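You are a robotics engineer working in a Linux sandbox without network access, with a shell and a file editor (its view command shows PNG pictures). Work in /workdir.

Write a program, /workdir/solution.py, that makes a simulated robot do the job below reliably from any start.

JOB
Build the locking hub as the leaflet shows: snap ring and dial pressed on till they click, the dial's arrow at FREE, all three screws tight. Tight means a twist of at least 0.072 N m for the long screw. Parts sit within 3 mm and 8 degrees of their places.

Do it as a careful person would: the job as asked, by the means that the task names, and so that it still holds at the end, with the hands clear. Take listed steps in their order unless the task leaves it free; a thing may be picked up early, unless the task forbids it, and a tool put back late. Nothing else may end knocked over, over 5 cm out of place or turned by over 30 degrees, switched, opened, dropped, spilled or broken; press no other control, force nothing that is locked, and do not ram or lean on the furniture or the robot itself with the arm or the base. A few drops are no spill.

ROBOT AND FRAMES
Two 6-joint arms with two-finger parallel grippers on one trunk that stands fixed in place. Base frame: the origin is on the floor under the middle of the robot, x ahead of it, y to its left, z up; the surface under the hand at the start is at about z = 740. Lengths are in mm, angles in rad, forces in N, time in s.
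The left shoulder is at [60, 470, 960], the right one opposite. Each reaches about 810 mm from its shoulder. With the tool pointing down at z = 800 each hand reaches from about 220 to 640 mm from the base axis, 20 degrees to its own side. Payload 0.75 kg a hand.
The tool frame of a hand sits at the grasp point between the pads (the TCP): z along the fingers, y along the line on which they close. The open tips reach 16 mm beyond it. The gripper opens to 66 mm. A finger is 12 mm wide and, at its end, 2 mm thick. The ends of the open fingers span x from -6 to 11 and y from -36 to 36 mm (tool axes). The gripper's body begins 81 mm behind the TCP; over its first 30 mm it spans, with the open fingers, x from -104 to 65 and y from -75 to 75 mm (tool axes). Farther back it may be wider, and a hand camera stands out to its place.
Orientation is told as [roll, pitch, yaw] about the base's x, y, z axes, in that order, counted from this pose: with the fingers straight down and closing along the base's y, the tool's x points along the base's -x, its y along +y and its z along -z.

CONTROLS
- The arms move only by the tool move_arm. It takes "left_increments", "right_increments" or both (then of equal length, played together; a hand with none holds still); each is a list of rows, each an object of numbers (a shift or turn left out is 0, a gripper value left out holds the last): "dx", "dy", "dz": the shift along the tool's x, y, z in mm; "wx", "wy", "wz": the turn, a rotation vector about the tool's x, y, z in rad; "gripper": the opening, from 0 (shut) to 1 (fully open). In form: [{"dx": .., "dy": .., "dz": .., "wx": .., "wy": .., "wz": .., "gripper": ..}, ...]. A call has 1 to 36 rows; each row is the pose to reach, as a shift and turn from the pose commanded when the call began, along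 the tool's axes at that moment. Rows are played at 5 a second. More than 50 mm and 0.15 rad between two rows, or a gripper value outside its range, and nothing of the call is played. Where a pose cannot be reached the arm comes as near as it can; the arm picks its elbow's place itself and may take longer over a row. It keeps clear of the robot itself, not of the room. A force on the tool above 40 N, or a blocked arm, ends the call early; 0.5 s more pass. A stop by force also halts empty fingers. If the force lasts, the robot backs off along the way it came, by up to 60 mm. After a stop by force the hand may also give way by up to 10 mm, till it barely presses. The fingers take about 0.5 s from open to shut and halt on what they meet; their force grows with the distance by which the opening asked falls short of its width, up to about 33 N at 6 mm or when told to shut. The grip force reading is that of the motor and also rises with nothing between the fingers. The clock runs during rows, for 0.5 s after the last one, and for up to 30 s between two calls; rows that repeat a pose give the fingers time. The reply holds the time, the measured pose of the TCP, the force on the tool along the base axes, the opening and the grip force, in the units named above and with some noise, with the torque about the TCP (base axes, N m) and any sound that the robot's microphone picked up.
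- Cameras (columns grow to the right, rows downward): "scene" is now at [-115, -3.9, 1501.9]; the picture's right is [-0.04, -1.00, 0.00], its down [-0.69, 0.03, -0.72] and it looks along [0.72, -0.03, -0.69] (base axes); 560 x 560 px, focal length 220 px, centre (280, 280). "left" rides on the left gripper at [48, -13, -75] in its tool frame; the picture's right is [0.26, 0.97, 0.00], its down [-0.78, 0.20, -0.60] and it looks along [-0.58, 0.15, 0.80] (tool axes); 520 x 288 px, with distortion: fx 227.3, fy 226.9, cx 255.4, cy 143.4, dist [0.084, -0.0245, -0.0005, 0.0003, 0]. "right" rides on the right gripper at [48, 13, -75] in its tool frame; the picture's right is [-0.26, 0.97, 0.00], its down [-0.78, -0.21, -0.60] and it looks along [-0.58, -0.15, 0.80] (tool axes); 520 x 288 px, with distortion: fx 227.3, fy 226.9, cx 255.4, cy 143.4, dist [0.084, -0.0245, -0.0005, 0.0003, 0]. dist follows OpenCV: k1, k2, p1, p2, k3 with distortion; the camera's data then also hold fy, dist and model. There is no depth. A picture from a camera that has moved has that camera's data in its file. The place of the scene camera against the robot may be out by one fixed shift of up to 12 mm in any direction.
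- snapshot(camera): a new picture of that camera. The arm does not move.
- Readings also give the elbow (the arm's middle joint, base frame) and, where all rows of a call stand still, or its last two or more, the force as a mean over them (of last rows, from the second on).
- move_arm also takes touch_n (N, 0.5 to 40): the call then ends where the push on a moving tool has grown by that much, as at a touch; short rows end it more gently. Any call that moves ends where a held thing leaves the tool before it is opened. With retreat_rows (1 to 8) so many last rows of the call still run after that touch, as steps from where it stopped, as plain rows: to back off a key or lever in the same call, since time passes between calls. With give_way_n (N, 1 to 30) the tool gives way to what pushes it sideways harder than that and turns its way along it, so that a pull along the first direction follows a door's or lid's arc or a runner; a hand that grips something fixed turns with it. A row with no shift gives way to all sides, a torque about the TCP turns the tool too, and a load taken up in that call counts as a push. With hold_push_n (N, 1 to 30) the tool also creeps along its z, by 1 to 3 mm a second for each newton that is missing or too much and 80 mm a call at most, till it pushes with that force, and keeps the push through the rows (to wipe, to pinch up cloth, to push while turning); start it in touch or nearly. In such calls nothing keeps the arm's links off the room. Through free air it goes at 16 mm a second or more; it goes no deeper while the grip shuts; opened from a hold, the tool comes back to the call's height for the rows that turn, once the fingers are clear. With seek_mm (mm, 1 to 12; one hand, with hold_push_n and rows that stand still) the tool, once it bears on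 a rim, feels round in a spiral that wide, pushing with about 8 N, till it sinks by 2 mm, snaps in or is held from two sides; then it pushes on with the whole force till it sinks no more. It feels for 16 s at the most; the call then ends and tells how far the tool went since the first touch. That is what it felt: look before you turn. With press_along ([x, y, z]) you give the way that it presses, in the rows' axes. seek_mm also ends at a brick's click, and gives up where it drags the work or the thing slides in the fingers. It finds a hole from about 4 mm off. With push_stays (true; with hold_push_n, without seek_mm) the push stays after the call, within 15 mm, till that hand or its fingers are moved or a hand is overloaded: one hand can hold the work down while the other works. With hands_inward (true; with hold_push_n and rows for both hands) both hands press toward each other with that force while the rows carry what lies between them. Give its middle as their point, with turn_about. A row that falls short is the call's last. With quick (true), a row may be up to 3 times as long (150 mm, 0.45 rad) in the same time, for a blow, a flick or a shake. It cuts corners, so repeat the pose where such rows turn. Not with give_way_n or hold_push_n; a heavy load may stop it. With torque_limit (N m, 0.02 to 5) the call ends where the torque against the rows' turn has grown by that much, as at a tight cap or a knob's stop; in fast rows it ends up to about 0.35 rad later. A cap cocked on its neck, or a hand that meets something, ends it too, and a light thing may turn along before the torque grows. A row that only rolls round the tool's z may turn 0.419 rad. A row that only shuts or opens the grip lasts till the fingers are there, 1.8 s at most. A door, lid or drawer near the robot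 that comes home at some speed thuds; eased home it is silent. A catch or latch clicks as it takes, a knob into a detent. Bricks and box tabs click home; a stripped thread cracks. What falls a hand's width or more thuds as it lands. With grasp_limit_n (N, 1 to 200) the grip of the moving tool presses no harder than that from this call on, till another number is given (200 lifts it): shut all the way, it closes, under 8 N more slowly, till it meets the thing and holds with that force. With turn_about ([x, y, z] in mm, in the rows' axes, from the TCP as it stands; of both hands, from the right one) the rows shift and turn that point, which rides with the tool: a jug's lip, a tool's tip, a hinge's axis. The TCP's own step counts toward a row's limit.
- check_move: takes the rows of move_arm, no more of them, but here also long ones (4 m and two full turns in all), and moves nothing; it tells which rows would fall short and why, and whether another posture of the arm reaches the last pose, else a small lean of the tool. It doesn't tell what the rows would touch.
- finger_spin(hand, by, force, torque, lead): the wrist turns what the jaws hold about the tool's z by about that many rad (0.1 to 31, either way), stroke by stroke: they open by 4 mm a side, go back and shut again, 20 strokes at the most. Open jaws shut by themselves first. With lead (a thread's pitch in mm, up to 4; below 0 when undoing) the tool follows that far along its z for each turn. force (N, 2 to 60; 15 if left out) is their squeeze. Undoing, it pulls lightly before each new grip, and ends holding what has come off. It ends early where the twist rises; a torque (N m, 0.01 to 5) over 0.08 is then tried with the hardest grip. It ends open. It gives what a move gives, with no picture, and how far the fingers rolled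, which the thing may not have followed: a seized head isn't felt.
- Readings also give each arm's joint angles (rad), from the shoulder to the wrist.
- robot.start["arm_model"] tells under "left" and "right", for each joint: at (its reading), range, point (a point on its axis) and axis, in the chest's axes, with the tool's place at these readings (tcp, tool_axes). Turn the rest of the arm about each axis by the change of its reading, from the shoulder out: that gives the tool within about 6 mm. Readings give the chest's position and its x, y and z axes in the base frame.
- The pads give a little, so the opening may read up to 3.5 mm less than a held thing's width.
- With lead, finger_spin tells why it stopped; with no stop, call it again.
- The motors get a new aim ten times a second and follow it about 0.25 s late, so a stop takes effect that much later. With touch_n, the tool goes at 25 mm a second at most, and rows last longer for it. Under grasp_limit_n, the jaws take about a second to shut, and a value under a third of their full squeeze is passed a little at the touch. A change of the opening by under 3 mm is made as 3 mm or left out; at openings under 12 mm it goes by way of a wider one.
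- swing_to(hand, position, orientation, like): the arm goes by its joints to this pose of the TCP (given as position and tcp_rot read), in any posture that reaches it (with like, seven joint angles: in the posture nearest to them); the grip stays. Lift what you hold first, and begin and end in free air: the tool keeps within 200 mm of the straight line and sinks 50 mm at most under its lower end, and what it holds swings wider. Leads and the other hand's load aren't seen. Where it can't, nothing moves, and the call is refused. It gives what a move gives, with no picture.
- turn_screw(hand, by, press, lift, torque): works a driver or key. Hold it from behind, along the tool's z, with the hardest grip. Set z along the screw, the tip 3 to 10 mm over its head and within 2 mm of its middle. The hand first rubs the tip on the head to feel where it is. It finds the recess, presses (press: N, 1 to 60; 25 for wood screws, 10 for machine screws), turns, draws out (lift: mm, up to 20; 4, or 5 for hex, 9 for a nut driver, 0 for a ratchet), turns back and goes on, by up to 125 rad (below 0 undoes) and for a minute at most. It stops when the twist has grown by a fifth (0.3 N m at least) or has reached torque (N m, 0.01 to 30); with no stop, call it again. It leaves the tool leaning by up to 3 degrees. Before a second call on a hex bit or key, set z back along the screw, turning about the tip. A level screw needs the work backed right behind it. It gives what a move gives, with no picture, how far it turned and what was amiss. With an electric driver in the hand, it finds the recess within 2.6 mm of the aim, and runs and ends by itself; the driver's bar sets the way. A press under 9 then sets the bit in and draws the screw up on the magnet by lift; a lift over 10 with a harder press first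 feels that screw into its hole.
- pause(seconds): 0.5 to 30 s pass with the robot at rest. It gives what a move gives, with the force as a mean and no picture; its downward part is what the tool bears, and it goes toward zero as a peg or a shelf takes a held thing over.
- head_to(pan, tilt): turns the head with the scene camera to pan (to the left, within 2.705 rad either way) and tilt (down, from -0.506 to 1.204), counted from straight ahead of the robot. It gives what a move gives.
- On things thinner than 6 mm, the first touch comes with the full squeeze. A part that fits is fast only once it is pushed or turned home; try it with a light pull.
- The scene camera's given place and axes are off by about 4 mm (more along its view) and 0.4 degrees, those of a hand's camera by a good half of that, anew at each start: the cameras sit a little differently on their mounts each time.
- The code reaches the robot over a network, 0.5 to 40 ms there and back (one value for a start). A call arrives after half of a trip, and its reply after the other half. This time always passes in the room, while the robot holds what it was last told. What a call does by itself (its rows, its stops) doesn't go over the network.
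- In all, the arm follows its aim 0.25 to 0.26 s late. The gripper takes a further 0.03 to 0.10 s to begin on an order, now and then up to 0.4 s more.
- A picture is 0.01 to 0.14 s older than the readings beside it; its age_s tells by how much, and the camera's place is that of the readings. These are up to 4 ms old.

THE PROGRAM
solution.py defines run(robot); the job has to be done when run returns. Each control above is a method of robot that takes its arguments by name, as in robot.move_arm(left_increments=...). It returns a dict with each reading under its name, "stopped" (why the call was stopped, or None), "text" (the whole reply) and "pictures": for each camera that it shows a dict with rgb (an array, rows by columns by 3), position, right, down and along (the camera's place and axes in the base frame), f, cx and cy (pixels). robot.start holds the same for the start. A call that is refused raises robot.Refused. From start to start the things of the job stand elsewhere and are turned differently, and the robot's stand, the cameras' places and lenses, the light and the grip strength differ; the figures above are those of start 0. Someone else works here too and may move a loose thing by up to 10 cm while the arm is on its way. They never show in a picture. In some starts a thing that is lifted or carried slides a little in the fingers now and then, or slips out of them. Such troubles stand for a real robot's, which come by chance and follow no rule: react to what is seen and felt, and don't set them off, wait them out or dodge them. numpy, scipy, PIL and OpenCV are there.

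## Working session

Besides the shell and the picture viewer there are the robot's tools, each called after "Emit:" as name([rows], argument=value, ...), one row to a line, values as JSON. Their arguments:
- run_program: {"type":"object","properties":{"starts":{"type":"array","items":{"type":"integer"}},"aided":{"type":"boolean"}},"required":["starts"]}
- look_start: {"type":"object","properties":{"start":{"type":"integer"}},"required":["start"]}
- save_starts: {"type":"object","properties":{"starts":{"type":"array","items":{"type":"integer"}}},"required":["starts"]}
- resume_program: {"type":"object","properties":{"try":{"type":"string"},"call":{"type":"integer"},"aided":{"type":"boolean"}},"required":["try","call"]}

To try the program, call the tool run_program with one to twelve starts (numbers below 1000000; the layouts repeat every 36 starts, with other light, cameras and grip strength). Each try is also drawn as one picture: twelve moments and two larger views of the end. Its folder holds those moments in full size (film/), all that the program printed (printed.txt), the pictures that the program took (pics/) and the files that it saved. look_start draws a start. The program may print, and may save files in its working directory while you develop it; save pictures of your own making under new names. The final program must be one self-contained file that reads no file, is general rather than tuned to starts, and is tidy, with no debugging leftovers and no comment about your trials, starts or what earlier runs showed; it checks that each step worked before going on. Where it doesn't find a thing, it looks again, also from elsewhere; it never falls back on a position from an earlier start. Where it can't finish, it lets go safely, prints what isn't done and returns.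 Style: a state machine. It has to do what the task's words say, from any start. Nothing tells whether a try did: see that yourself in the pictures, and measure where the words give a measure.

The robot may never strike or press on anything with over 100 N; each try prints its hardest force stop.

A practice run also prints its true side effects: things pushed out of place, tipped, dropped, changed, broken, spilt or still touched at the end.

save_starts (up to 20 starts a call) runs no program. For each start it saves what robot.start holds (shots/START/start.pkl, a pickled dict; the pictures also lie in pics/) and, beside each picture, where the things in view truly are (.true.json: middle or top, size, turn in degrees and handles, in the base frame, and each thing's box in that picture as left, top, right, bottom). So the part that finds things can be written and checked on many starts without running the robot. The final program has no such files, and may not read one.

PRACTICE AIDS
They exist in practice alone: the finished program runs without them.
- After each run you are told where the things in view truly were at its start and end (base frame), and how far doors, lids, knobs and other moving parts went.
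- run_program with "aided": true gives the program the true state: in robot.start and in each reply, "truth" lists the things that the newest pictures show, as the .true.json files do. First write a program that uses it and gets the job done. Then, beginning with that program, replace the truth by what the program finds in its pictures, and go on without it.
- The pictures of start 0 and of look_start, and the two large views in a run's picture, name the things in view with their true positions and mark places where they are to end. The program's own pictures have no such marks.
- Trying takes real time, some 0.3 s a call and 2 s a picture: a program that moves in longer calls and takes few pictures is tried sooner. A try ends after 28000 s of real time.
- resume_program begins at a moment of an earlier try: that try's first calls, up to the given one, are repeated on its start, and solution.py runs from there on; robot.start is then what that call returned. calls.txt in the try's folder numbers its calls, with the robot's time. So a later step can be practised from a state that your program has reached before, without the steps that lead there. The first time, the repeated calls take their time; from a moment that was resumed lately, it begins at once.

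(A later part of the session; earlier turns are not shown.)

```bash
cd /workdir && cat src/d_camera.py src/d_fit.py
```

```text
# ---------------------------------------------------------------- pictures

LIGHT = np.array([1.0, 1.0, 1.0]) / 3
DARK = -LIGHT
RED = np.array([1.0, -0.5, -0.5])
GREEN = np.array([-0.5, 1.0, -0.5])
YELLOW = np.array([0.5, 0.5, -1.0])
BLUE = np.array([-1.0, 0.0, 1.0])
ANY = np.zeros(3)

FINGER = np.array([[8.3, 0.75, 18.2], [-1.5, 0.3, 17.0], [-23.6, 6.3, -45.0], [17.1, 19.1, -25.0]])
FINGER_HULLS = [
    np.vstack([FINGER, [[-34, 9, -75], [20.5, 26, -42], [18, 7, -36], [20, 34, -70]]]),
    np.array([[18, 7, -36], [25, 8, -46], [28, 9, -56], [27, 10, -66], [18, 26, -36], [25, 26, -46],
              [28, 27, -56], [27, 28, -66], [0, 10, -75], [0, 30, -75]], float)]
HAND_HULLS = [np.array([[x, y, z] for x in (-30, 30) for y in (-75, 75) for z in (-81, -110)], float),
              np.array([[x, y, z] for x, z in ((57, -68), (70, -85), (30, -100), (30, -60)) for y in (-27, 27)], float),
              np.array([[x, y, z] for x in (-104, -40) for y in (-30, 30) for z in (-81, -110)], float)]


def nominal_mount(sign):
    """A hand camera's place in the tool frame, as drawn."""
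    along = unit(np.array([-0.577, -0.1535 * sign, 0.802]))
    right = np.array([-0.2565 * sign, 0.9665, 0.0])
    right = unit(right - along * (right @ along))
    return pose([47.7, 12.6 * sign, -74.8], np.column_stack([right, np.cross(along, right), along]))


def on_fingers(points, width):
    """Points of one finger, put on both fingers at this opening."""
    return [(points + [0, width / 2, 0]) * [1, side, 1] for side in (1, -1)]


class Picture:
    """One picture with its lens, the camera's place, and the pixels that something near hides."""

    def __init__(self, data, place, side=None):
        self.pose, self.side = place, side
        self.tones = 60 * np.log(data["rgb"].astype(np.float32) + 25)
        self.slopes = [ndimage.gaussian_filter(self.tones, (1.3, 1.3, 0), order) for order in ((0, 1, 0), (1, 0, 0))]
        self.focal = np.array([data["f"], data.get("fy", data["f"])])
        self.centre = np.array([data["cx"], data["cy"]])
        self.dist = np.asarray(data.get("dist", np.zeros(5)), float)
        self.blocked = np.zeros(self.tones.shape[:2], np.uint8)

    def pixels(self, P):
        """Where points in the camera's frame are seen."""
        z = np.maximum(P[..., 2], 1.0)
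        x, y = np.clip(P[..., 0] / z, -1.6, 1.6), np.clip(P[..., 1] / z, -1.6, 1.6)
        k1, k2, p1, p2, k3 = self.dist
        r = x * x + y * y
        g = 1 + np.minimum(r, 2.0) * (k1 + np.minimum(r, 2.0) * (k2 + r * k3))
        u = x * g + 2 * p1 * x * y + p2 * (r + 2 * x * x)
        v = y * g + p1 * (r + 2 * y * y) + 2 * p2 * x * y
        return np.stack([u, v], -1) * self.focal + self.centre

    def project(self, P):
        return self.pixels(apply(inv(self.pose), P))

    def rays(self, uv):
        K = np.array([[self.focal[0], 0, self.centre[0]], [0, self.focal[1], self.centre[1]], [0, 0, 1]])
        xy = cv2.undistortPoints(np.asarray(uv, float).reshape(-1, 1, 2), K, self.dist).reshape(-1, 2)
        return unit(np.c_[xy, np.ones(len(xy))]) @ self.pose[:3, :3].T

    def clear(self, uv):
        rows, cols = self.blocked.shape
        u, v = np.round(uv[..., 0]).astype(int), np.round(uv[..., 1]).astype(int)
        inside = (u > 2) & (u < cols - 3) & (v > 2) & (v < rows - 3)
        return inside & (self.blocked[np.clip(v, 0, rows - 1), np.clip(u, 0, cols - 1)] == 0)

    def cover(self, points, margin=2):
        """Marks what the hull of these points hides."""
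        a, b = np.triu_indices(len(points), 1)
        dense = np.vstack([points[a] + t * (points[b] - points[a]) for t in (0, 0.25, 0.5, 0.75, 1)])
        hull = cv2.convexHull(np.round(self.project(dense)).astype(np.int32))
        cv2.fillConvexPoly(self.blocked, hull, 1)
        cv2.polylines(self.blocked, [hull], True, 1, 2 * margin)


def sample(image, uv):
    uv = uv.astype(np.float32)
    return cv2.remap(image, uv[..., 0], uv[..., 1], cv2.INTER_LINEAR, borderMode=cv2.BORDER_REPLICATE)


# ---------------------------------------------------------------- shapes and their fitting
#
# An edge sample is a row of four vectors: its point, the direction of the edge, the direction that
# leads off the face that it bounds, and the tone by which that face stands out from what is beside it.

def polygon(radius, centre=(0, 0), n=None):
    """Corners that run anticlockwise round a circle and close on the first."""
    n = n or int(np.clip(2.6 * radius, 16, 110))
    angles = np.arange(n + 1) * 2 * np.pi / n
    return np.c_[np.cos(angles), np.sin(angles)] * radius / np.cos(np.pi / n) + centre[:2]


def rounded_square(half, power=2.7):
    corners = unit(polygon(18.0))
    return corners * half / (abs(corners) ** power).sum(1, keepdims=True) ** (1 / power)


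def rectangle(half_x, half_y, centre=(0, 0)):
    return np.array([[1, 1], [-1, 1], [-1, -1], [1, -1], [1, 1]]) * [half_x, half_y] + np.array(centre, float)


def segment(a, b, out, tone, n):
    a, b = np.array(a, float), np.array(b, float)
    t = (np.arange(n)[:, None] + 0.5) / n
    return np.c_[a + t * (b - a), np.tile(np.r_[unit(b - a), out, tone], (n, 1))]


def rim(corners, z, tone, step=2.0, hole=False):
    """Level edges through corners that run anticlockwise round a face, or round a hole in it."""
    corners = np.c_[np.array(corners, float), np.full(len(corners), z)]
    return np.vstack([segment(a, b, unit(np.cross(b - a, -UP if hole else UP)), tone, max(1, int(norm(b - a) / step)))
                      for a, b in zip(corners, corners[1:])])


def circle(radius, z, tone, centre=(0, 0), hole=False):
    return rim(polygon(radius, centre), z, tone, hole=hole)


def tube(outer, z0, z1, inner=0.0, centre=(0, 0)):
    return np.array([centre[0], centre[1], outer, inner, z0, z1], float)


class Wall:
    """An upright wall round a convex solid or a bore. Which of its edges show depends on the eye."""

    def __init__(self, corners, z0, z1, tone, bevel=0.3, foot=True, top=True, brow=None, hole=False, step=2.0):
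        self.corners, self.z0, self.z1, self.tone, self.hole, self.step = corners, z0, z1, tone, hole, step
        self.rims = []
        for wanted, z, way in ((foot, z0, -1), (top, z1, 1)):
            edges = rim(corners, z, tone, step, hole)
            edges[:, :3] -= bevel * (edges[:, 6:9] + way * UP)
            self.rims += [(edges, z, way)] * wanted
        if brow is not None:
            edges = rim(corners, z1, brow, step, hole)
            edges[:, :3] -= 2 * bevel * edges[:, 6:9]
            self.rims.append((edges, z1, -1))

    def outline(self, eye):
        found = [edges[(((eye - edges[:, :3]) * edges[:, 6:9]).sum(1) > 0) != ((eye[2] - z) * way > 0)]
                 for edges, z, way in self.rims]
        to = self.corners[:-1] - eye[:2]
        middle = to.mean(0)
        bearing = np.arctan2(to @ [-middle[1], middle[0]], to @ middle)
        if not self.hole and np.ptp(bearing) < 2.2:
            for k, side in ((bearing.argmax(), 1), (bearing.argmin(), -1)):
                found.append(segment([*self.corners[k], self.z0 + 1], [*self.corners[k], self.z1 - 1],
                                     side * unit(np.cross(UP, [*to[k], 0])), self.tone,
                                     int(max(3, 1.5 * (self.z1 - self.z0) / self.step))))
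        return found


class Shape:
    """A thing's fixed edges, its walls, and the tubes by which it hides what lies behind it."""

    def __init__(self, edges=(), walls=(), tubes=()):
        self.edges, self.walls, self.tubes = list(edges), list(walls), np.array(tubes).reshape(-1, 6)

    def outline(self, eye):
        edges = np.vstack([np.zeros((0, 12)), *self.edges, *(e for wall in self.walls for e in wall.outline(eye))])
        return edges[~self.hides(edges[:, :3], eye)]

    def hides(self, P, eye):
        """Which points cannot be seen from the eye."""
        x, y, outer, inner, z0, z1 = self.tubes.T
        ray = unit(eye - P)[:, :, None]
        climb = np.where(abs(ray[:, 2]) < 1e-6, 1e-6, ray[:, 2])
        first, last = np.sort([(z0 - P[:, 2:]) / climb, (z1 - P[:, 2:]) / climb], 0)
        first, u, v = np.maximum(first, 0.5), P[:, :1] - x, P[:, 1:2] - y
        nearest = np.clip(-(u * ray[:, 0] + v * ray[:, 1]) / (1.000001 - climb ** 2), first, last)
        r = [np.hypot(u + t * ray[:, 0], v + t * ray[:, 1]) for t in (nearest, first, last)]
        return ((first < last) & (r[0] < outer) & (np.maximum(r[1], r[2]) > inner)).any(1)


class Thing:
    """A shape at a pose."""

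    def __init__(self, shape, pose):
        self.shape, self.pose = shape, pose


def edges_in_view(shape, T, eye, others=()):
    """The edge samples of a shape at pose T that show past other shapes, each given with its pose."""
    edges = shape.outline(apply(inv(T), eye))
    for other, S in others:
        edges = edges[~other.hides(apply(inv(S) @ T, edges[:, :3]), apply(inv(S), eye))]
    return edges


def project_edges(picture, T, edges):
    """Edge samples in a picture, and the directions along and across them. T is in the camera's frame."""
    P = apply(T, edges[:, :3])
    uv = picture.pixels(P)
    along = unit(picture.pixels(P + 0.1 * edges[:, 3:6] @ T[:3, :3].T) - uv)
    across = np.c_[along[:, 1], -along[:, 0]]
    off_face = picture.pixels(P + 0.1 * edges[:, 6:9] @ T[:3, :3].T) - uv
    return uv, along, across * np.where((off_face * across).sum(1) < 0, -1, 1)[:, None]


def edge_strength(slope, edges):
    """How well slopes of tone (samples, places, channels) agree with what each edge sample expects."""
    unsigned = np.sqrt((slope @ LIGHT) ** 2 + 0.6 * (slope @ BLUE) ** 2)
    return np.where(edges[:, 9:].any(1)[:, None], -np.einsum("nsc,nc->ns", slope, edges[:, 9:]), unsigned)


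class Match:
    """The steps in tone that lie across a thing's edge samples in one picture."""

    def __init__(self, picture, T, edges, reach):
        uv, along, across = project_edges(picture, T, edges)
        steps = np.arange(-reach - 1.5, reach + 1.51, 0.5)
        line = uv[:, None] + steps[:, None] * across[:, None]
        profile = sum(sample(picture.tones, line + k * along[:, None]) for k in (-0.8, 0, 0.8)) / 3
        strength = edge_strength(2 * ndimage.gaussian_filter1d(profile, 1.2, axis=1, order=1, mode="nearest"), edges)
        middle = strength[:, 1:-1]
        peaks = (middle >= strength[:, :-2]) & (middle > strength[:, 2:]) & (middle > 1.5) & picture.clear(line[:, 1:-1])
        merit = np.where(peaks, np.sqrt(abs(middle)) * np.exp(-0.5 * (steps[1:-1] / (0.9 * reach)) ** 2), 0)
        rows, best = np.arange(len(uv)), merit.argmax(1) + 1
        before, peak, after = (strength[rows, best + k] for k in (-1, 0, 1))
        offset = steps[best] + 0.25 * (before - after) / np.minimum(before - 2 * peak + after, -1e-6)
        seen = picture.clear(uv)
        found = seen & (merit.max(1) > 0)
        self.picture, self.seen, self.points, self.across = picture, int(seen.sum()), edges[found, :3], across[found]
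        self.targets, self.weights = (uv + across * offset[:, None])[found], np.minimum(peak[found] / 7, 1)

    def weigh(self, T, scale):
        """What the match tells of a small motion of the thing, and where it pulls it."""
        P = apply(T, self.points)
        miss = ((self.targets - self.picture.pixels(P)) * self.across).sum(1)
        gain = self.across * self.picture.focal / P[:, 2:]
        push = np.c_[gain, -(gain * P[:, :2]).sum(1) / P[:, 2]] @ T[:3, :3]
        J = np.c_[push, np.cross(self.points, push)]
        trust = self.weights / (1 + (miss / scale) ** 2) ** 2
        self.merit = float((np.sqrt(self.weights) / (1 + miss ** 4)).sum())
        return J.T @ (J * trust[:, None]), J.T @ (trust * miss)


def doubt(sigmas, node=None, about=None):
    """The covariance of a pose from its doubts in mm and rad: along its own axes, or those of another frame."""
    A = np.eye(6) if node is None else adjoint(inv(node.pose) @ about)
    return A @ np.diag(np.square(sigmas)) @ A.T


class Fit:
    """Fits things to pictures. Those things and cameras whose doubt is given move; the others stay.

    `riding` names the camera that a thing is carried with. `hiding` lists things that only hide the others.
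    """

    def __init__(self, things, pictures, doubts, reaches=(5, 3, 2), starts=(), riding=(), hiding=()):
        self.poses = {node: node.pose for node in (*things, *pictures, *hiding)}
        self.poses.update(starts)
        self.slots = {node: slice(6 * k, 6 * k + 6) for k, node in enumerate(doubts)}
        for reach in reaches:
            views = [(picture, thing, self.visible(thing, picture, (*things, *hiding)))
                     for picture in pictures for thing in things]
            self.matches = {(picture, thing): Match(picture, self.between(picture, thing), edges, reach)
                            for picture, thing, edges in views if len(edges)}
            for k in range(4):
                self.settle(doubts, dict(riding), max(0.5, 0.35 * reach * 0.7 ** k))

    def between(self, a, b):
        return inv(self.poses[a]) @ self.poses[b]

    def visible(self, thing, picture, others):
        return edges_in_view(thing.shape, self.poses[thing], self.poses[picture][:3, 3],
                             [(other.shape, self.poses[other]) for other in others if other is not thing])

    def settle(self, doubts, riding, scale):
        """One step toward the poses that agree best with the matches and with what was believed."""
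        ties = [(*pair, *match.weigh(self.between(*pair), scale)) for pair, match in self.matches.items()]
        for node, covariance in doubts.items():
            carrier, information = riding.get(node), np.linalg.inv(covariance)
            believed = self.poses[carrier] @ inv(carrier.pose) @ node.pose if carrier else node.pose
            ties.append((carrier, node, information, -information @ untwist(inv(believed) @ self.poses[node])))
        self.information, total = np.zeros((6 * len(doubts),) * 2), np.zeros(6 * len(doubts))
        for a, b, information, pull in ties:
            A = np.zeros((6, len(total)))
            if a in self.slots:
                A[:, self.slots[a]] = -adjoint(self.between(b, a))
            if b in self.slots:
                A[:, self.slots[b]] = np.eye(6)
            self.information += A.T @ information @ A
            total += A.T @ pull
        step = np.linalg.solve(self.information, total)
        for node, slot in self.slots.items():
            self.poses[node] = self.poses[node] @ twist(step[slot])

    def covariance(self, node):
        return np.linalg.inv(self.information)[self.slots[node], self.slots[node]]

    def score(self, *nodes, least=20):
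        """The share of the edges in view that were found in their places: of all, of a thing, or in a picture."""
        matches = [match for pair, match in self.matches.items() if all(node in pair for node in nodes)]
        return sum(match.merit for match in matches) / max(sum(match.seen for match in matches), least)


def agreement(shape, picture, T, shifts, hiding=()):
    """How well the outline of a shape at pose T lies on the picture's edges, for each of some shifts."""
    edges = edges_in_view(shape, T, picture.pose[:3, 3], [(other.shape, other.pose) for other in hiding])
    if not len(edges):
        return np.zeros(len(shifts))
    edges = edges[::1 + len(edges) * len(shifts) // 150000]
    across = project_edges(picture, inv(picture.pose) @ T, edges)[2]
    uv = picture.project(apply(T, edges[:, :3])[:, None] + shifts)
    slope = sum(sample(picture.slopes[k], uv) * across[:, k, None, None] for k in (0, 1))
    clear = picture.clear(uv)
    return (np.clip(edge_strength(slope, edges) / 4, -0.3, 1) * clear).sum(0) / np.maximum(clear.sum(0), len(edges) / 2)


def peaks(shape, picture, guesses, span, count, hiding=()):
    """The likeliest poses of a shape among those that lie within `span` mm beside some guesses."""
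    step = max(norm(guesses[0][:3, 3] - picture.pose[:3, 3]) / 150.0, span / 40.0)
    ticks = np.arange(-int(span / step), int(span / step) + 1) * step
    shifts, found = np.array([[x, y, 0.0] for x in ticks for y in ticks]), []
    for guess in guesses:
        value = agreement(shape, picture, guess, shifts, hiding).reshape(len(ticks), -1)
        found += [(value.flat[k], shifted(guess, shifts[k]))
                  for k in np.flatnonzero(value == ndimage.maximum_filter(value, 5))]
    return [T for _, T in sorted(found, key=lambda peak: -peak[0])[:count]]


def best_turns(shape, pictures, T, period, count=2):
    """The likeliest turns of a shape about its own axis."""
    turns = [T @ pose(R=rot_z(a)) for a in np.arange(0, period, 0.06)]
    merit = [sum(agreement(shape, picture, S, np.zeros((1, 3)))[0] for picture in pictures) for S in turns]
    best = np.flatnonzero(merit == ndimage.maximum_filter1d(merit, 5, mode="wrap"))
    return [turns[k] for k in sorted(best, key=lambda k: -merit[k])[:count]]


def refine(shape, pictures, T, sigmas, reaches=(5, 3, 2), hiding=()):
    """The score and the pose of a shape that is fitted from a guess."""
    thing = Thing(shape, T)
    fit = Fit([thing], pictures, {thing: doubt(sigmas, thing, pose(T[:3, 3]))}, reaches, hiding=hiding)
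    return fit.score(), fit.poses[thing]


def spots(shape, pictures, guesses, span, sigmas, period=0.0, tries=3, hiding=()):
    """Poses of a shape near some guesses, the likeliest first; at any turn if its look repeats only after `period`."""
    starts = peaks(shape, pictures[-1], guesses, span, tries, hiding)
    if period:
        centred = [refine(shape, pictures, T, np.r_[sigmas[:5], 1e-3], (4, 2), hiding)[1] for T in starts]
        starts = [S for T in centred for S in best_turns(shape, pictures, T, period)]
    return ranked((-score, T) for score, T in (refine(shape, pictures, T, sigmas, hiding=hiding) for T in starts))


def spot(shape, pictures, guesses, span, sigmas, period=0.0, tries=3, hiding=()):
    """The score and the pose of a shape near some guesses."""
    return refine(shape, pictures, spots(shape, pictures, guesses, span, sigmas, period, tries, hiding)[0], sigmas, (2,), hiding)


def fit_mount(data, sign, width):
    """A hand camera's true place on its hand, from the outline of the fingers."""
    near, far, back, outer = FINGER
    one = [(0.85 * near + 0.15 * far, 0.85 * far + 0.15 * near, [0, -1, 1], 8),
           (0.97 * far + 0.03 * back, back, [-1, -1, 0], 25), (0.95 * near + 0.05 * outer, outer, [1, 0, 0.3], 25)]
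    edges = [segment(*on_fingers(np.array([a, b]), width)[k], np.array(out) * [1, side, 1], DARK, n)
             for a, b, out, n in one for k, side in enumerate((1, -1))]
    fingers, picture = Thing(Shape(edges), inv(nominal_mount(sign))), Picture(data, np.eye(4))
    fits = [Fit([fingers], [picture], {fingers: doubt([3, 3, 3, 0.004, 0.004, 0.004])}, (8, 5, 3, 2),
                {fingers: fingers.pose @ pose(3.5 * (np.array(shift) - 1))}) for shift in np.ndindex(3, 3, 3)]
    best = max(fits, key=Fit.score)
    return best.score(), inv(best.poses[fingers])
```

```bash
cd /workdir && cat src/e_shapes.py src/f_plan.py
```

```text
# ---------------------------------------------------------------- the parts of the hub
#
# A part's frame lies in the middle of its underside, with its axes as the base's once it is fitted.
# The base's frame lies in the middle of the flange's top.

FLANGE = 770.0
BOLT_CIRCLE = 37.5
SCREW_PLACES = [polar(BOLT_CIRCLE, np.radians(a)) for a in (0, 130, -130)]
PIN_PLACES = [polar(BOLT_CIRCLE, np.radians(a)) for a in (45, -45)]
ARROW = [(1.55, -12.2), (1.55, 7.7), (4.5, 7.7), (0, 20.1), (-4.5, 7.7), (-1.55, 7.7), (-1.55, -12.2), (1.55, -12.2)]


def holes(radius, z, places):
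    return [circle(radius, z, LIGHT, place, hole=True) for place in places]


def tabs(inner, outer, half, z, tone, hole=False):
    """The outline of two lugs or keyways, to the left and to the right."""
    corners = np.array([(half, inner), (half, outer), (-half, outer), (-half, inner)])
    return [rim(side * corners, z, tone, 1.0, hole) for side in (1, -1)]


def between_tabs(edges):
    return edges[abs(edges[:, 0]) > 5.5]


def ring(outer, inner, height, tone, bevel):
    return Shape(walls=[Wall(polygon(outer), 0, height, tone, bevel),
                        Wall(polygon(inner), 0, height, tone + 0.5 * LIGHT, bevel, brow=LIGHT, hole=True)],
                 tubes=[tube(outer - 1, 0.5, height - 0.5, inner + 0.8)])


BASE = Shape([*holes(2.45, 0, SCREW_PLACES), *holes(4.05, 0, PIN_PLACES), circle(6.75, 33.1, ANY),
              *[circle(5.1, -18.2, LIGHT, corner) for corner in rectangle(46.35, 58.4)[:4]]],
             [Wall(rectangle(58.6, 70.75), -29, -22, DARK, 0.4, step=4.0),
              Wall(polygon(48.05), -22, 0, ANY, 0.0, foot=False, brow=ANY)],
             [tube(47.0, -22, -0.5), tube(9.5, 0, 24), tube(7.5, 0, 32)])
PIN = Shape(walls=[Wall(polygon(3.95), 0, 26, DARK, 0.7)], tubes=[tube(3.3, 0.8, 25.2)])
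WASHER = ring(19.0, 11.5, 4, YELLOW, 0.35)
GEAR = Shape([rim([polar(11.65, k * np.pi / 3 + np.pi / 6)[:2] for k in range(7)], 20, LIGHT, 1.5, hole=True)],
             [Wall(polygon(18.65), 0, 20, DARK, 0.5)], [tube(17.5, 0.6, 19.4, 12.5)])
SNAP_RING = ring(14.0, 8.45, 6, YELLOW, 0.3)
SPRING = Shape(walls=[Wall(polygon(24.35), 0.5, 26, BLUE, 0.0), Wall(polygon(20.4), 0.5, 26, BLUE, 0.0, hole=True)],
               tubes=[tube(23.5, 1, 25, 21.5)])
BODY = Shape([circle(44.9, 34, LIGHT), between_tabs(circle(30.1, 34, LIGHT, hole=True)), *holes(2.95, 34, SCREW_PLACES),
              *holes(3.95, 34, PIN_PLACES), *tabs(31.5, 35.05, 3.95, 34, LIGHT, hole=True)],
             [Wall(polygon(45.05), 0, 34, ANY, 0.5, top=False)], [tube(44.2, 0.6, 33.5, 30.8)])
CLUTCH = Shape(walls=[Wall(polygon(29.5), 0.8, 14, YELLOW, 0.0),
                      *[Wall(rectangle(3.6, 2.9, (0, y)), 0.8, 14, YELLOW, 0.0, step=1.5) for y in (-30.9, 30.9)]],
               tubes=[tube(28.9, 1.2, 13.6, 18), *[tube(2.8, 1.2, 13.6, centre=(0, y)) for y in (-30.5, 30.5)]])
CAM = Shape([circle(7.0, 25.6, ANY)],
            [Wall(polygon(27.0), 5.6, 14.3, LIGHT), Wall(polygon(6.9), 14.3, 25.6, ANY, foot=False, top=False)],
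            [tube(26.3, 6.1, 13.8), tube(6.3, 13, 25.1)])
COVER = Shape([circle(7.5, 20, ANY, hole=True), *holes(2.95, 20, SCREW_PLACES), circle(3.0, 20, GREEN, (0, 30.7)),
               circle(3.0, 20, RED, (0, -30.7))],
              [Wall(polygon(45.0), 0.6, 20, DARK, 0.05, brow=ANY)], [tube(44.2, 1.0, 19.5, 8.0)])
SCREW = Shape([circle(2.75, 64, LIGHT, hole=True)],
              [Wall(polygon(4.55, n=30), 60.5, 64, ANY, 0.65, step=1.0), Wall(polygon(2.5), 0, 60, ANY, top=False, step=3.0)],
              [tube(3.85, 60.7, 63.3)])
DIAL = Shape([rim(ARROW, 25, LIGHT, 1.3)],
             [Wall(polygon(26.5), 1.0, 8, RED), Wall(rectangle(6.15, 21.75), 8, 25, RED, 0.4, foot=False)],
             [tube(25.7, 1.5, 7.5), *[tube(5.7, 7, 24.3, centre=(0, y)) for y in np.linspace(-15.5, 15.5, 9)]])

DRIVER = Shape(walls=[Wall(polygon(2.95), 4, 43.5, ANY, foot=False, top=False),
                      Wall(rounded_square(13.1, 3.0), 43.5, 47.5, YELLOW, 0.8, top=False),
                      Wall(rounded_square(12.1, 3.0), 55.1, 57.6, 0.5 * DARK - YELLOW, 0.0, top=False),
                      Wall(rounded_square(16.3), 66.3, 88, DARK, foot=False, top=False),
                      Wall(rounded_square(16.3), 88, 90.1, YELLOW, 0.0, top=False),
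                      Wall(rounded_square(15.6), 90.9, 93, YELLOW, 0.0, foot=False)],
               tubes=[tube(11.2, 44, 66), tube(15.1, 66, 90.5), tube(2.3, 4, 43)])
BOARD = Shape(holes(4.2, 18, [(-35.4, 69.6), (35.4, 69.6)]), [Wall(rectangle(75.5, 100.8), 0, 12, YELLOW, step=12.0)])
HOLDER = Shape(walls=[Wall(rectangle(30, 69.3), 0, 12, YELLOW, step=4.0),
                      Wall(rectangle(14, 59), 12, 51, YELLOW, foot=False, brow=LIGHT, step=4.0)],
               tubes=[tube(13, 12, 50, centre=(0, y)) for y in np.linspace(-46, 46, 9)])


class Part(Thing):
    """A loose part, how it is gripped, and where it goes. Its pose is where it was last seen.

    period: the turn after which it looks the same (0 if round). span: its width between the fingers.
    aside: how far from its axis the fingers close. low: how far above its underside the fingertips end.
    avoid: how far the fingers must keep round from its lugs or keyways. steep: the most lean that it is lifted with.
    mate: the shape that it is aimed by. play: how far off its mate's axis it may be when it is lowered.
    entry, free, seat: how high over the flange it meets its mate, is let go, and is at home.
    push: the most force that it is lowered with. force: the most that it is pressed home with, if it has to be.
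    """

    def __init__(self, name, shape, radius, height, span, low, entry, free, seat, period=0.0, aside=0.0, avoid=0.0,
                 steep=1.0, place=(0, 0), mate=BASE, play=1.7, squeeze=200.0, spare=7.0, push=3.0, force=0.0):
        super().__init__(shape, None)
        self.name, self.radius, self.height, self.period, self.mate = name, radius, height, period, mate
        self.span, self.low, self.aside, self.avoid, self.steep, self.squeeze = span, low, aside, avoid, steep, squeeze
        self.entry, self.free, self.seat, self.play, self.push, self.force = entry, free, seat, play, push, force
        self.opening = min(span + 2 * spare, OPENING)
        self.home = pose([place[0], place[1], seat])
        self.rod, self.pressed = height > 3 * radius, False

    def hull(self, T):
        return apply(T, [polar(self.radius, a, z) for a in np.arange(12) * np.pi / 6 for z in (0, self.height)])

    def axis(self, T):
        return apply(T, np.linspace(0.1, 0.9, 9)[:, None] * self.height * UP)

    def leans(self, T):
        return not self.rod and tilt_of(T) > 0.1

    def attitudes(self):
        """The axes that it may have at rest: standing, and, if it is a thin rod, lying."""
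        turns = np.arange(12 if self.shape is PIN else 24) * np.pi / 12
        return [[np.eye(3)], [rot_z(turn) @ rot_y(np.pi / 2) for turn in turns]][:1 + (self.radius < 10)]

    def laid(self, R, place):
        """Its pose when it rests with these axes, with its middle over a place."""
        hull = self.hull(pose(R=R))
        return pose(place - np.r_[hull.mean(0)[:2], hull[:, 2].min()], R)


class Screw(Part):
    """owed: the turning that the fingers still have to give it. untried: the turns that its recess may have."""

    TURNS = np.arange(18) * np.pi / 36

    def __init__(self, place):
        super().__init__("long screw", SCREW, 4.6, 64, 9.2, 57.5, 54, 4, -6, place=place, mate=COVER, push=6.0)
        self.owed, self.untried, self.tight = 15 * np.pi, np.ones(18, bool), False

    def tried_by(self, first, sweep):
        """The turns of the recess at which a driver takes hold and still has room to twist, as it sweeps clockwise."""
        return (first - self.TURNS) % (np.pi / 2) < sweep - 0.4


def list_parts():
    """The parts in the leaflet's order."""
    return [*[Part("dowel pin", PIN, 4, 26, 8, 15, 0, -8, -11, place=place, play=1.3, push=13.0, force=30.0)
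              for place in PIN_PLACES],
            Part("bronze thrust washer", WASHER, 19, 4, 38, -2.5, 24, 5, 0),
            Part("drive gear", GEAR, 19, 20, 38, 8, 33, 6, 4, period=np.pi / 3, push=6.0),
            Part("snap ring", SNAP_RING, 14, 6, 28, -0.5, 33, 27.5, 25, force=36.0),
            Part("return spring", SPRING, 24.5, 26, 49, 15, 26, 2, 0, play=4.0, squeeze=12.0),
            Part("hub body", BODY, 45, 34, 15, 22, 15, 5, 0, period=2 * np.pi, aside=37.2, avoid=0.45),
            Part("clutch ring", CLUTCH, 33.5, 14, 59, 7.5, 34, 28.5, 26, period=np.pi, avoid=0.45),
            Part("nylon cam", CAM, 27, 26, 14, 16, 40, 36, 35),
            Part("hub cover", COVER, 45, 20, 40.5, 13, 49, 49, 34, period=2 * np.pi, aside=25.0, steep=0.36, spare=3.0,
                 mate=CAM, play=0.9),
            *map(Screw, SCREW_PLACES),
            Part("hub dial", DIAL, 26.5, 25, 53, 2.5, 61, 57, 54, period=2 * np.pi, mate=CAM, spare=6.0, force=36.0)]


def make_driver():
    return Part("stubby screwdriver", DRIVER, 18, 95, 34, 68, 58, 56, 56, period=np.pi / 2)


# ---------------------------------------------------------------- room and grips

HEADINGS = np.radians(np.arange(0, 360, 10))
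LEANS = np.array([0.0, 0.1, 0.2, 0.28, 0.35, 0.42, 0.48, 0.54, 0.6, 0.66, 0.72, 0.78, 0.86, 0.94])
SLANTS = (-0.68, -0.6, -0.53, 0.0, 0.3, 0.55, 0.8, 0.88, 0.95)
TURNS = np.array([pose(R=rot_z(turn)) for turn in HEADINGS])
SWING_STEP = 0.06

# Points on the hand, each with the room that it needs.
FINGER_POINTS = np.array([[x, y, 17.6 - s, 0.5 + 0.06 * s] for s in (0, 4, 9, 15, 23, 33, 45, 60, 80)
                          for x in np.linspace(-1.5 - 0.36 * s, 8.3 + 0.2 * s, 3)
                          for y in (0.09 * s, min(2 + 0.4 * s, 24.0))])
BODY_POINTS = np.array([[x, y, -81, 5] for x in (-30, 0, 30) for y in np.arange(-75, 76, 15)]
                       + [[x, y, z, 4] for x, z in ((57, -68), (70, -85)) for y in (-27, -13, 0, 13, 27)]
                       + [[x, y, -81, 5] for x in (-104, -80, -55) for y in (-30, 0, 30)], float)
WRIST_POINTS = np.array([[0, 0, z, 42.0] for z in (-130, -165, -200)])
SIGHT_LINE = np.array([[48 - 45 * t, y * (1 - t), -75 + 89 * t, 2.0] for t in np.arange(0.15, 0.8, 0.08) for y in (-13, 13)])
PAD = np.array([[x, 0, 18.2 - 0.122 * (8.3 - x) - s] for s in np.arange(0, 9, 0.5)
                for x in np.linspace(-1.5 - 0.36 * s, 8.3 + 0.2 * s, 21)])


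def hand_points(opening):
    fingers = [np.c_[points, FINGER_POINTS[:, 3]] for points in on_fingers(FINGER_POINTS[:, :3], opening)]
    return np.vstack([*fingers, BODY_POINTS])


def bulk(arm, opening=0.0):
    """Points on a hand, on its wrist and on what it holds, each with the room that it needs."""
    points = [hand_points(max(arm.width, opening)), WRIST_POINTS]
    if arm.held:
        hull = arm.held.part.hull(arm.held.pose)
        points.append(np.c_[np.vstack([hull, (hull[::2] + hull[1::2]) / 2]), np.full(36, 2.0)])
    return np.vstack(points)


def apart(T, points, other):
    """The room that is left between a hand at poses T and the other hand."""
    P, others = carry(T, points), bulk(other)
    room = (cdist(P.reshape(-1, 3), apply(other.tool, others[:, :3])) - others[:, 3]).min(1)
    return (room.reshape(P.shape[:-1]) - points[:, 3]).min(-1)


def block(T, top, radius=0.0, half=(0, 0)):
    """Something that stands on the table: a box with rounded corners, or a cylinder."""
    return np.array([T[0, 3], T[1, 3], yaw_of(T), half[0], half[1], radius, top])


def gaps(P, blocks):
    """The distances from points to blocks; below zero inside."""
    x, y, yaw, half_x, half_y, radius, top = np.array(blocks).T
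    dx, dy = P[..., :1] - x, P[..., 1:2] - y
    u = abs(dx * np.cos(yaw) + dy * np.sin(yaw)) - half_x
    v = abs(dy * np.cos(yaw) - dx * np.sin(yaw)) - half_y
    side = np.hypot(np.maximum(u, 0), np.maximum(v, 0)) + np.minimum(np.maximum(u, v), 0) - radius
    over = P[..., 2:3] - top
    return np.hypot(np.maximum(side, 0), np.maximum(over, 0)) + np.minimum(np.maximum(side, over), 0)


def clearance(T, points, blocks):
    """The room that is left round the hand at poses T."""
    blocks = np.array(blocks)
    near = gaps(T[..., :3, 3].reshape(-1, 3), blocks).min(0)
    return (gaps(carry(T, points), blocks[near <= max(160.0, near.min())]).min(-1) - points[:, 3]).min(-1)


def pinch_pose(place, heading, lean):
    """The tool's pose with the lowest few millimetres of the pads round a place, and their ends level with it."""
    pad = PAD @ tool_axes(0, lean).T
    lowest = pad[:, 2].min()
    middle = pad[pad[:, 2] < lowest + 4.0, 0].mean()
    return pose(place - rot_z(heading) @ [middle, 0, lowest], tool_axes(heading, lean))


def grip_pose(part, heading, lean, side=1):
    """The tool's pose in the frame of a part that stands."""
    return pinch_pose(rot_z(heading) @ [0, side * part.aside, part.low], heading, lean)


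def lying_grips(part, T):
    """The tool's poses in the frame of a rod that lies at T: near its upper end, with the fingertips just off the ground."""
    place = apply(T, [0, 0, part.height - (6.5 if part.shape is PIN else 11.0)]) - UP * (part.radius - 0.8)
    along = np.arctan2(T[1, 2], T[0, 2])
    return inv(T) @ np.array([pinch_pose(place, along + turn, lean) for turn in (0, np.pi) for lean in SLANTS])


def tips_height(grip):
    """How far over a part's underside the fingertips end."""
    return apply(grip, PAD)[:, 2].min()


def swing(arm, T, grip):
    """The tool's poses as it turns clockwise about an upright part that it holds with this grip."""
    start = arm.azimuth(T[:3, 3]) - heading_of(T @ grip)
    return np.array([T @ pose(R=rot_z(start + turn)) for turn in np.arange(2.4, -2.4, -SWING_STEP)]) @ grip


def all_grips(part):
    """A part's grips, by heading and then by side and lean, what each is worth in itself, and which can lift it."""
    sides = (1, -1) if part.aside else (1,)
    grips = np.array([[grip_pose(part, heading, lean, side) for side in sides for lean in LEANS] for heading in HEADINGS])
    allowed = np.where(abs(wrap(HEADINGS, np.pi)) >= part.avoid, 0.0, -9.0)
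    leans = np.tile(LEANS, len(sides))
    cost = 0.5 * np.minimum(leans / part.steep, 1) ** 2 + 3.0 * np.maximum(leans - 0.72, 0) * (leans <= part.steep)
    return grips, allowed[:, None] - cost, leans <= part.steep


def ease(arm, T, lift, points, blocks, close=()):
    """How comfortable working poses are, from 0 up to 2, or -1 where they will not do.

    The hand has to reach `lift` mm higher too. It should have room to `blocks`, and a clear view past them,
    and must not touch those in `close`.
    """
    slack = np.minimum(arm.slack(T), arm.slack(shifted(T, UP * lift)) + 3.0)
    value, reached = np.full(slack.shape, -1.0), slack >= 0
    if reached.any():
        T = T[reached]
        room = np.where(clearance(T, points, close) < 0, -1.0, clearance(T, points, blocks))
        comfort = np.sqrt(np.clip(slack[reached] / 28.0, 0, 1)) + np.sqrt(np.clip(room / 10.0, 0, 1))
        value[reached] = np.where(room < 0, -1.0, comfort * np.where(clearance(T, SIGHT_LINE, blocks) < 0, 0.6, 1.0))
    return value


def longest_arc(arm, poses, points, blocks):
    """The longest run of these poses that an arm can pass through."""
    runs, count = ndimage.label((arm.slack(poses) > 4) & (clearance(poses, points, blocks) > 0))
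    return max([poses[runs == k + 1] for k in range(count)], key=len, default=poses[:0])


class Clutter(Thing):
    """Blocks, as something that hides other things in a picture."""

    def __init__(self, blocks):
        super().__init__(self, np.eye(4))
        self.blocks = np.array(blocks)

    def hides(self, P, eye):
        near = self.blocks[gaps(P.mean(0), self.blocks) < 140] if len(P) else []
        if not len(near):
            return np.zeros(len(P), bool)
        return gaps(P[:, None] + unit(eye - P)[:, None] * np.arange(1.4, 9.0, 0.6)[:, None] ** 2, near).min((1, 2)) < -1


def viewpoints(arm, target, distance, blocks, leans=(0.0, 0.15, 0.3, 0.45, 0.6, 0.75)):
    """Poses from which the hand's camera sees a point just beyond the open fingers, with their headings."""
    sight = unit(np.array([-17.0, 0.0, 50.0]) - arm.mount[:3, 3])
    points, views = hand_points(OPENING), []
    for lean in leans:
        for turn in np.arange(-1.2, 1.21, 0.2):
            R = tool_axes(arm.azimuth(target) + turn, lean)
            T = pose(target - R @ (arm.mount[:3, 3] + distance * sight), R)
            if arm.slack(T) > 6 and clearance(T, points, blocks) > 12:
                views.append((turn, lean, T))
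    return views


def watch_pose(arm, R, target, distance, blocks):
    """The pose with these axes from which the camera sees a point between the fingers, backed off till there is room."""
    sight = unit(np.array([10.0, 0.0, 52.0]) - arm.mount[:3, 3])
    T, points = pose(target - R @ (arm.mount[:3, 3] + distance * sight), R), hand_points(OPENING)
    for _ in range(30):
        if clearance(T, points, blocks) > 8:
            break
        T = shifted(T, UP * 2 - 2 * R[:, 2])
    return arm.raised(T, 0)
```

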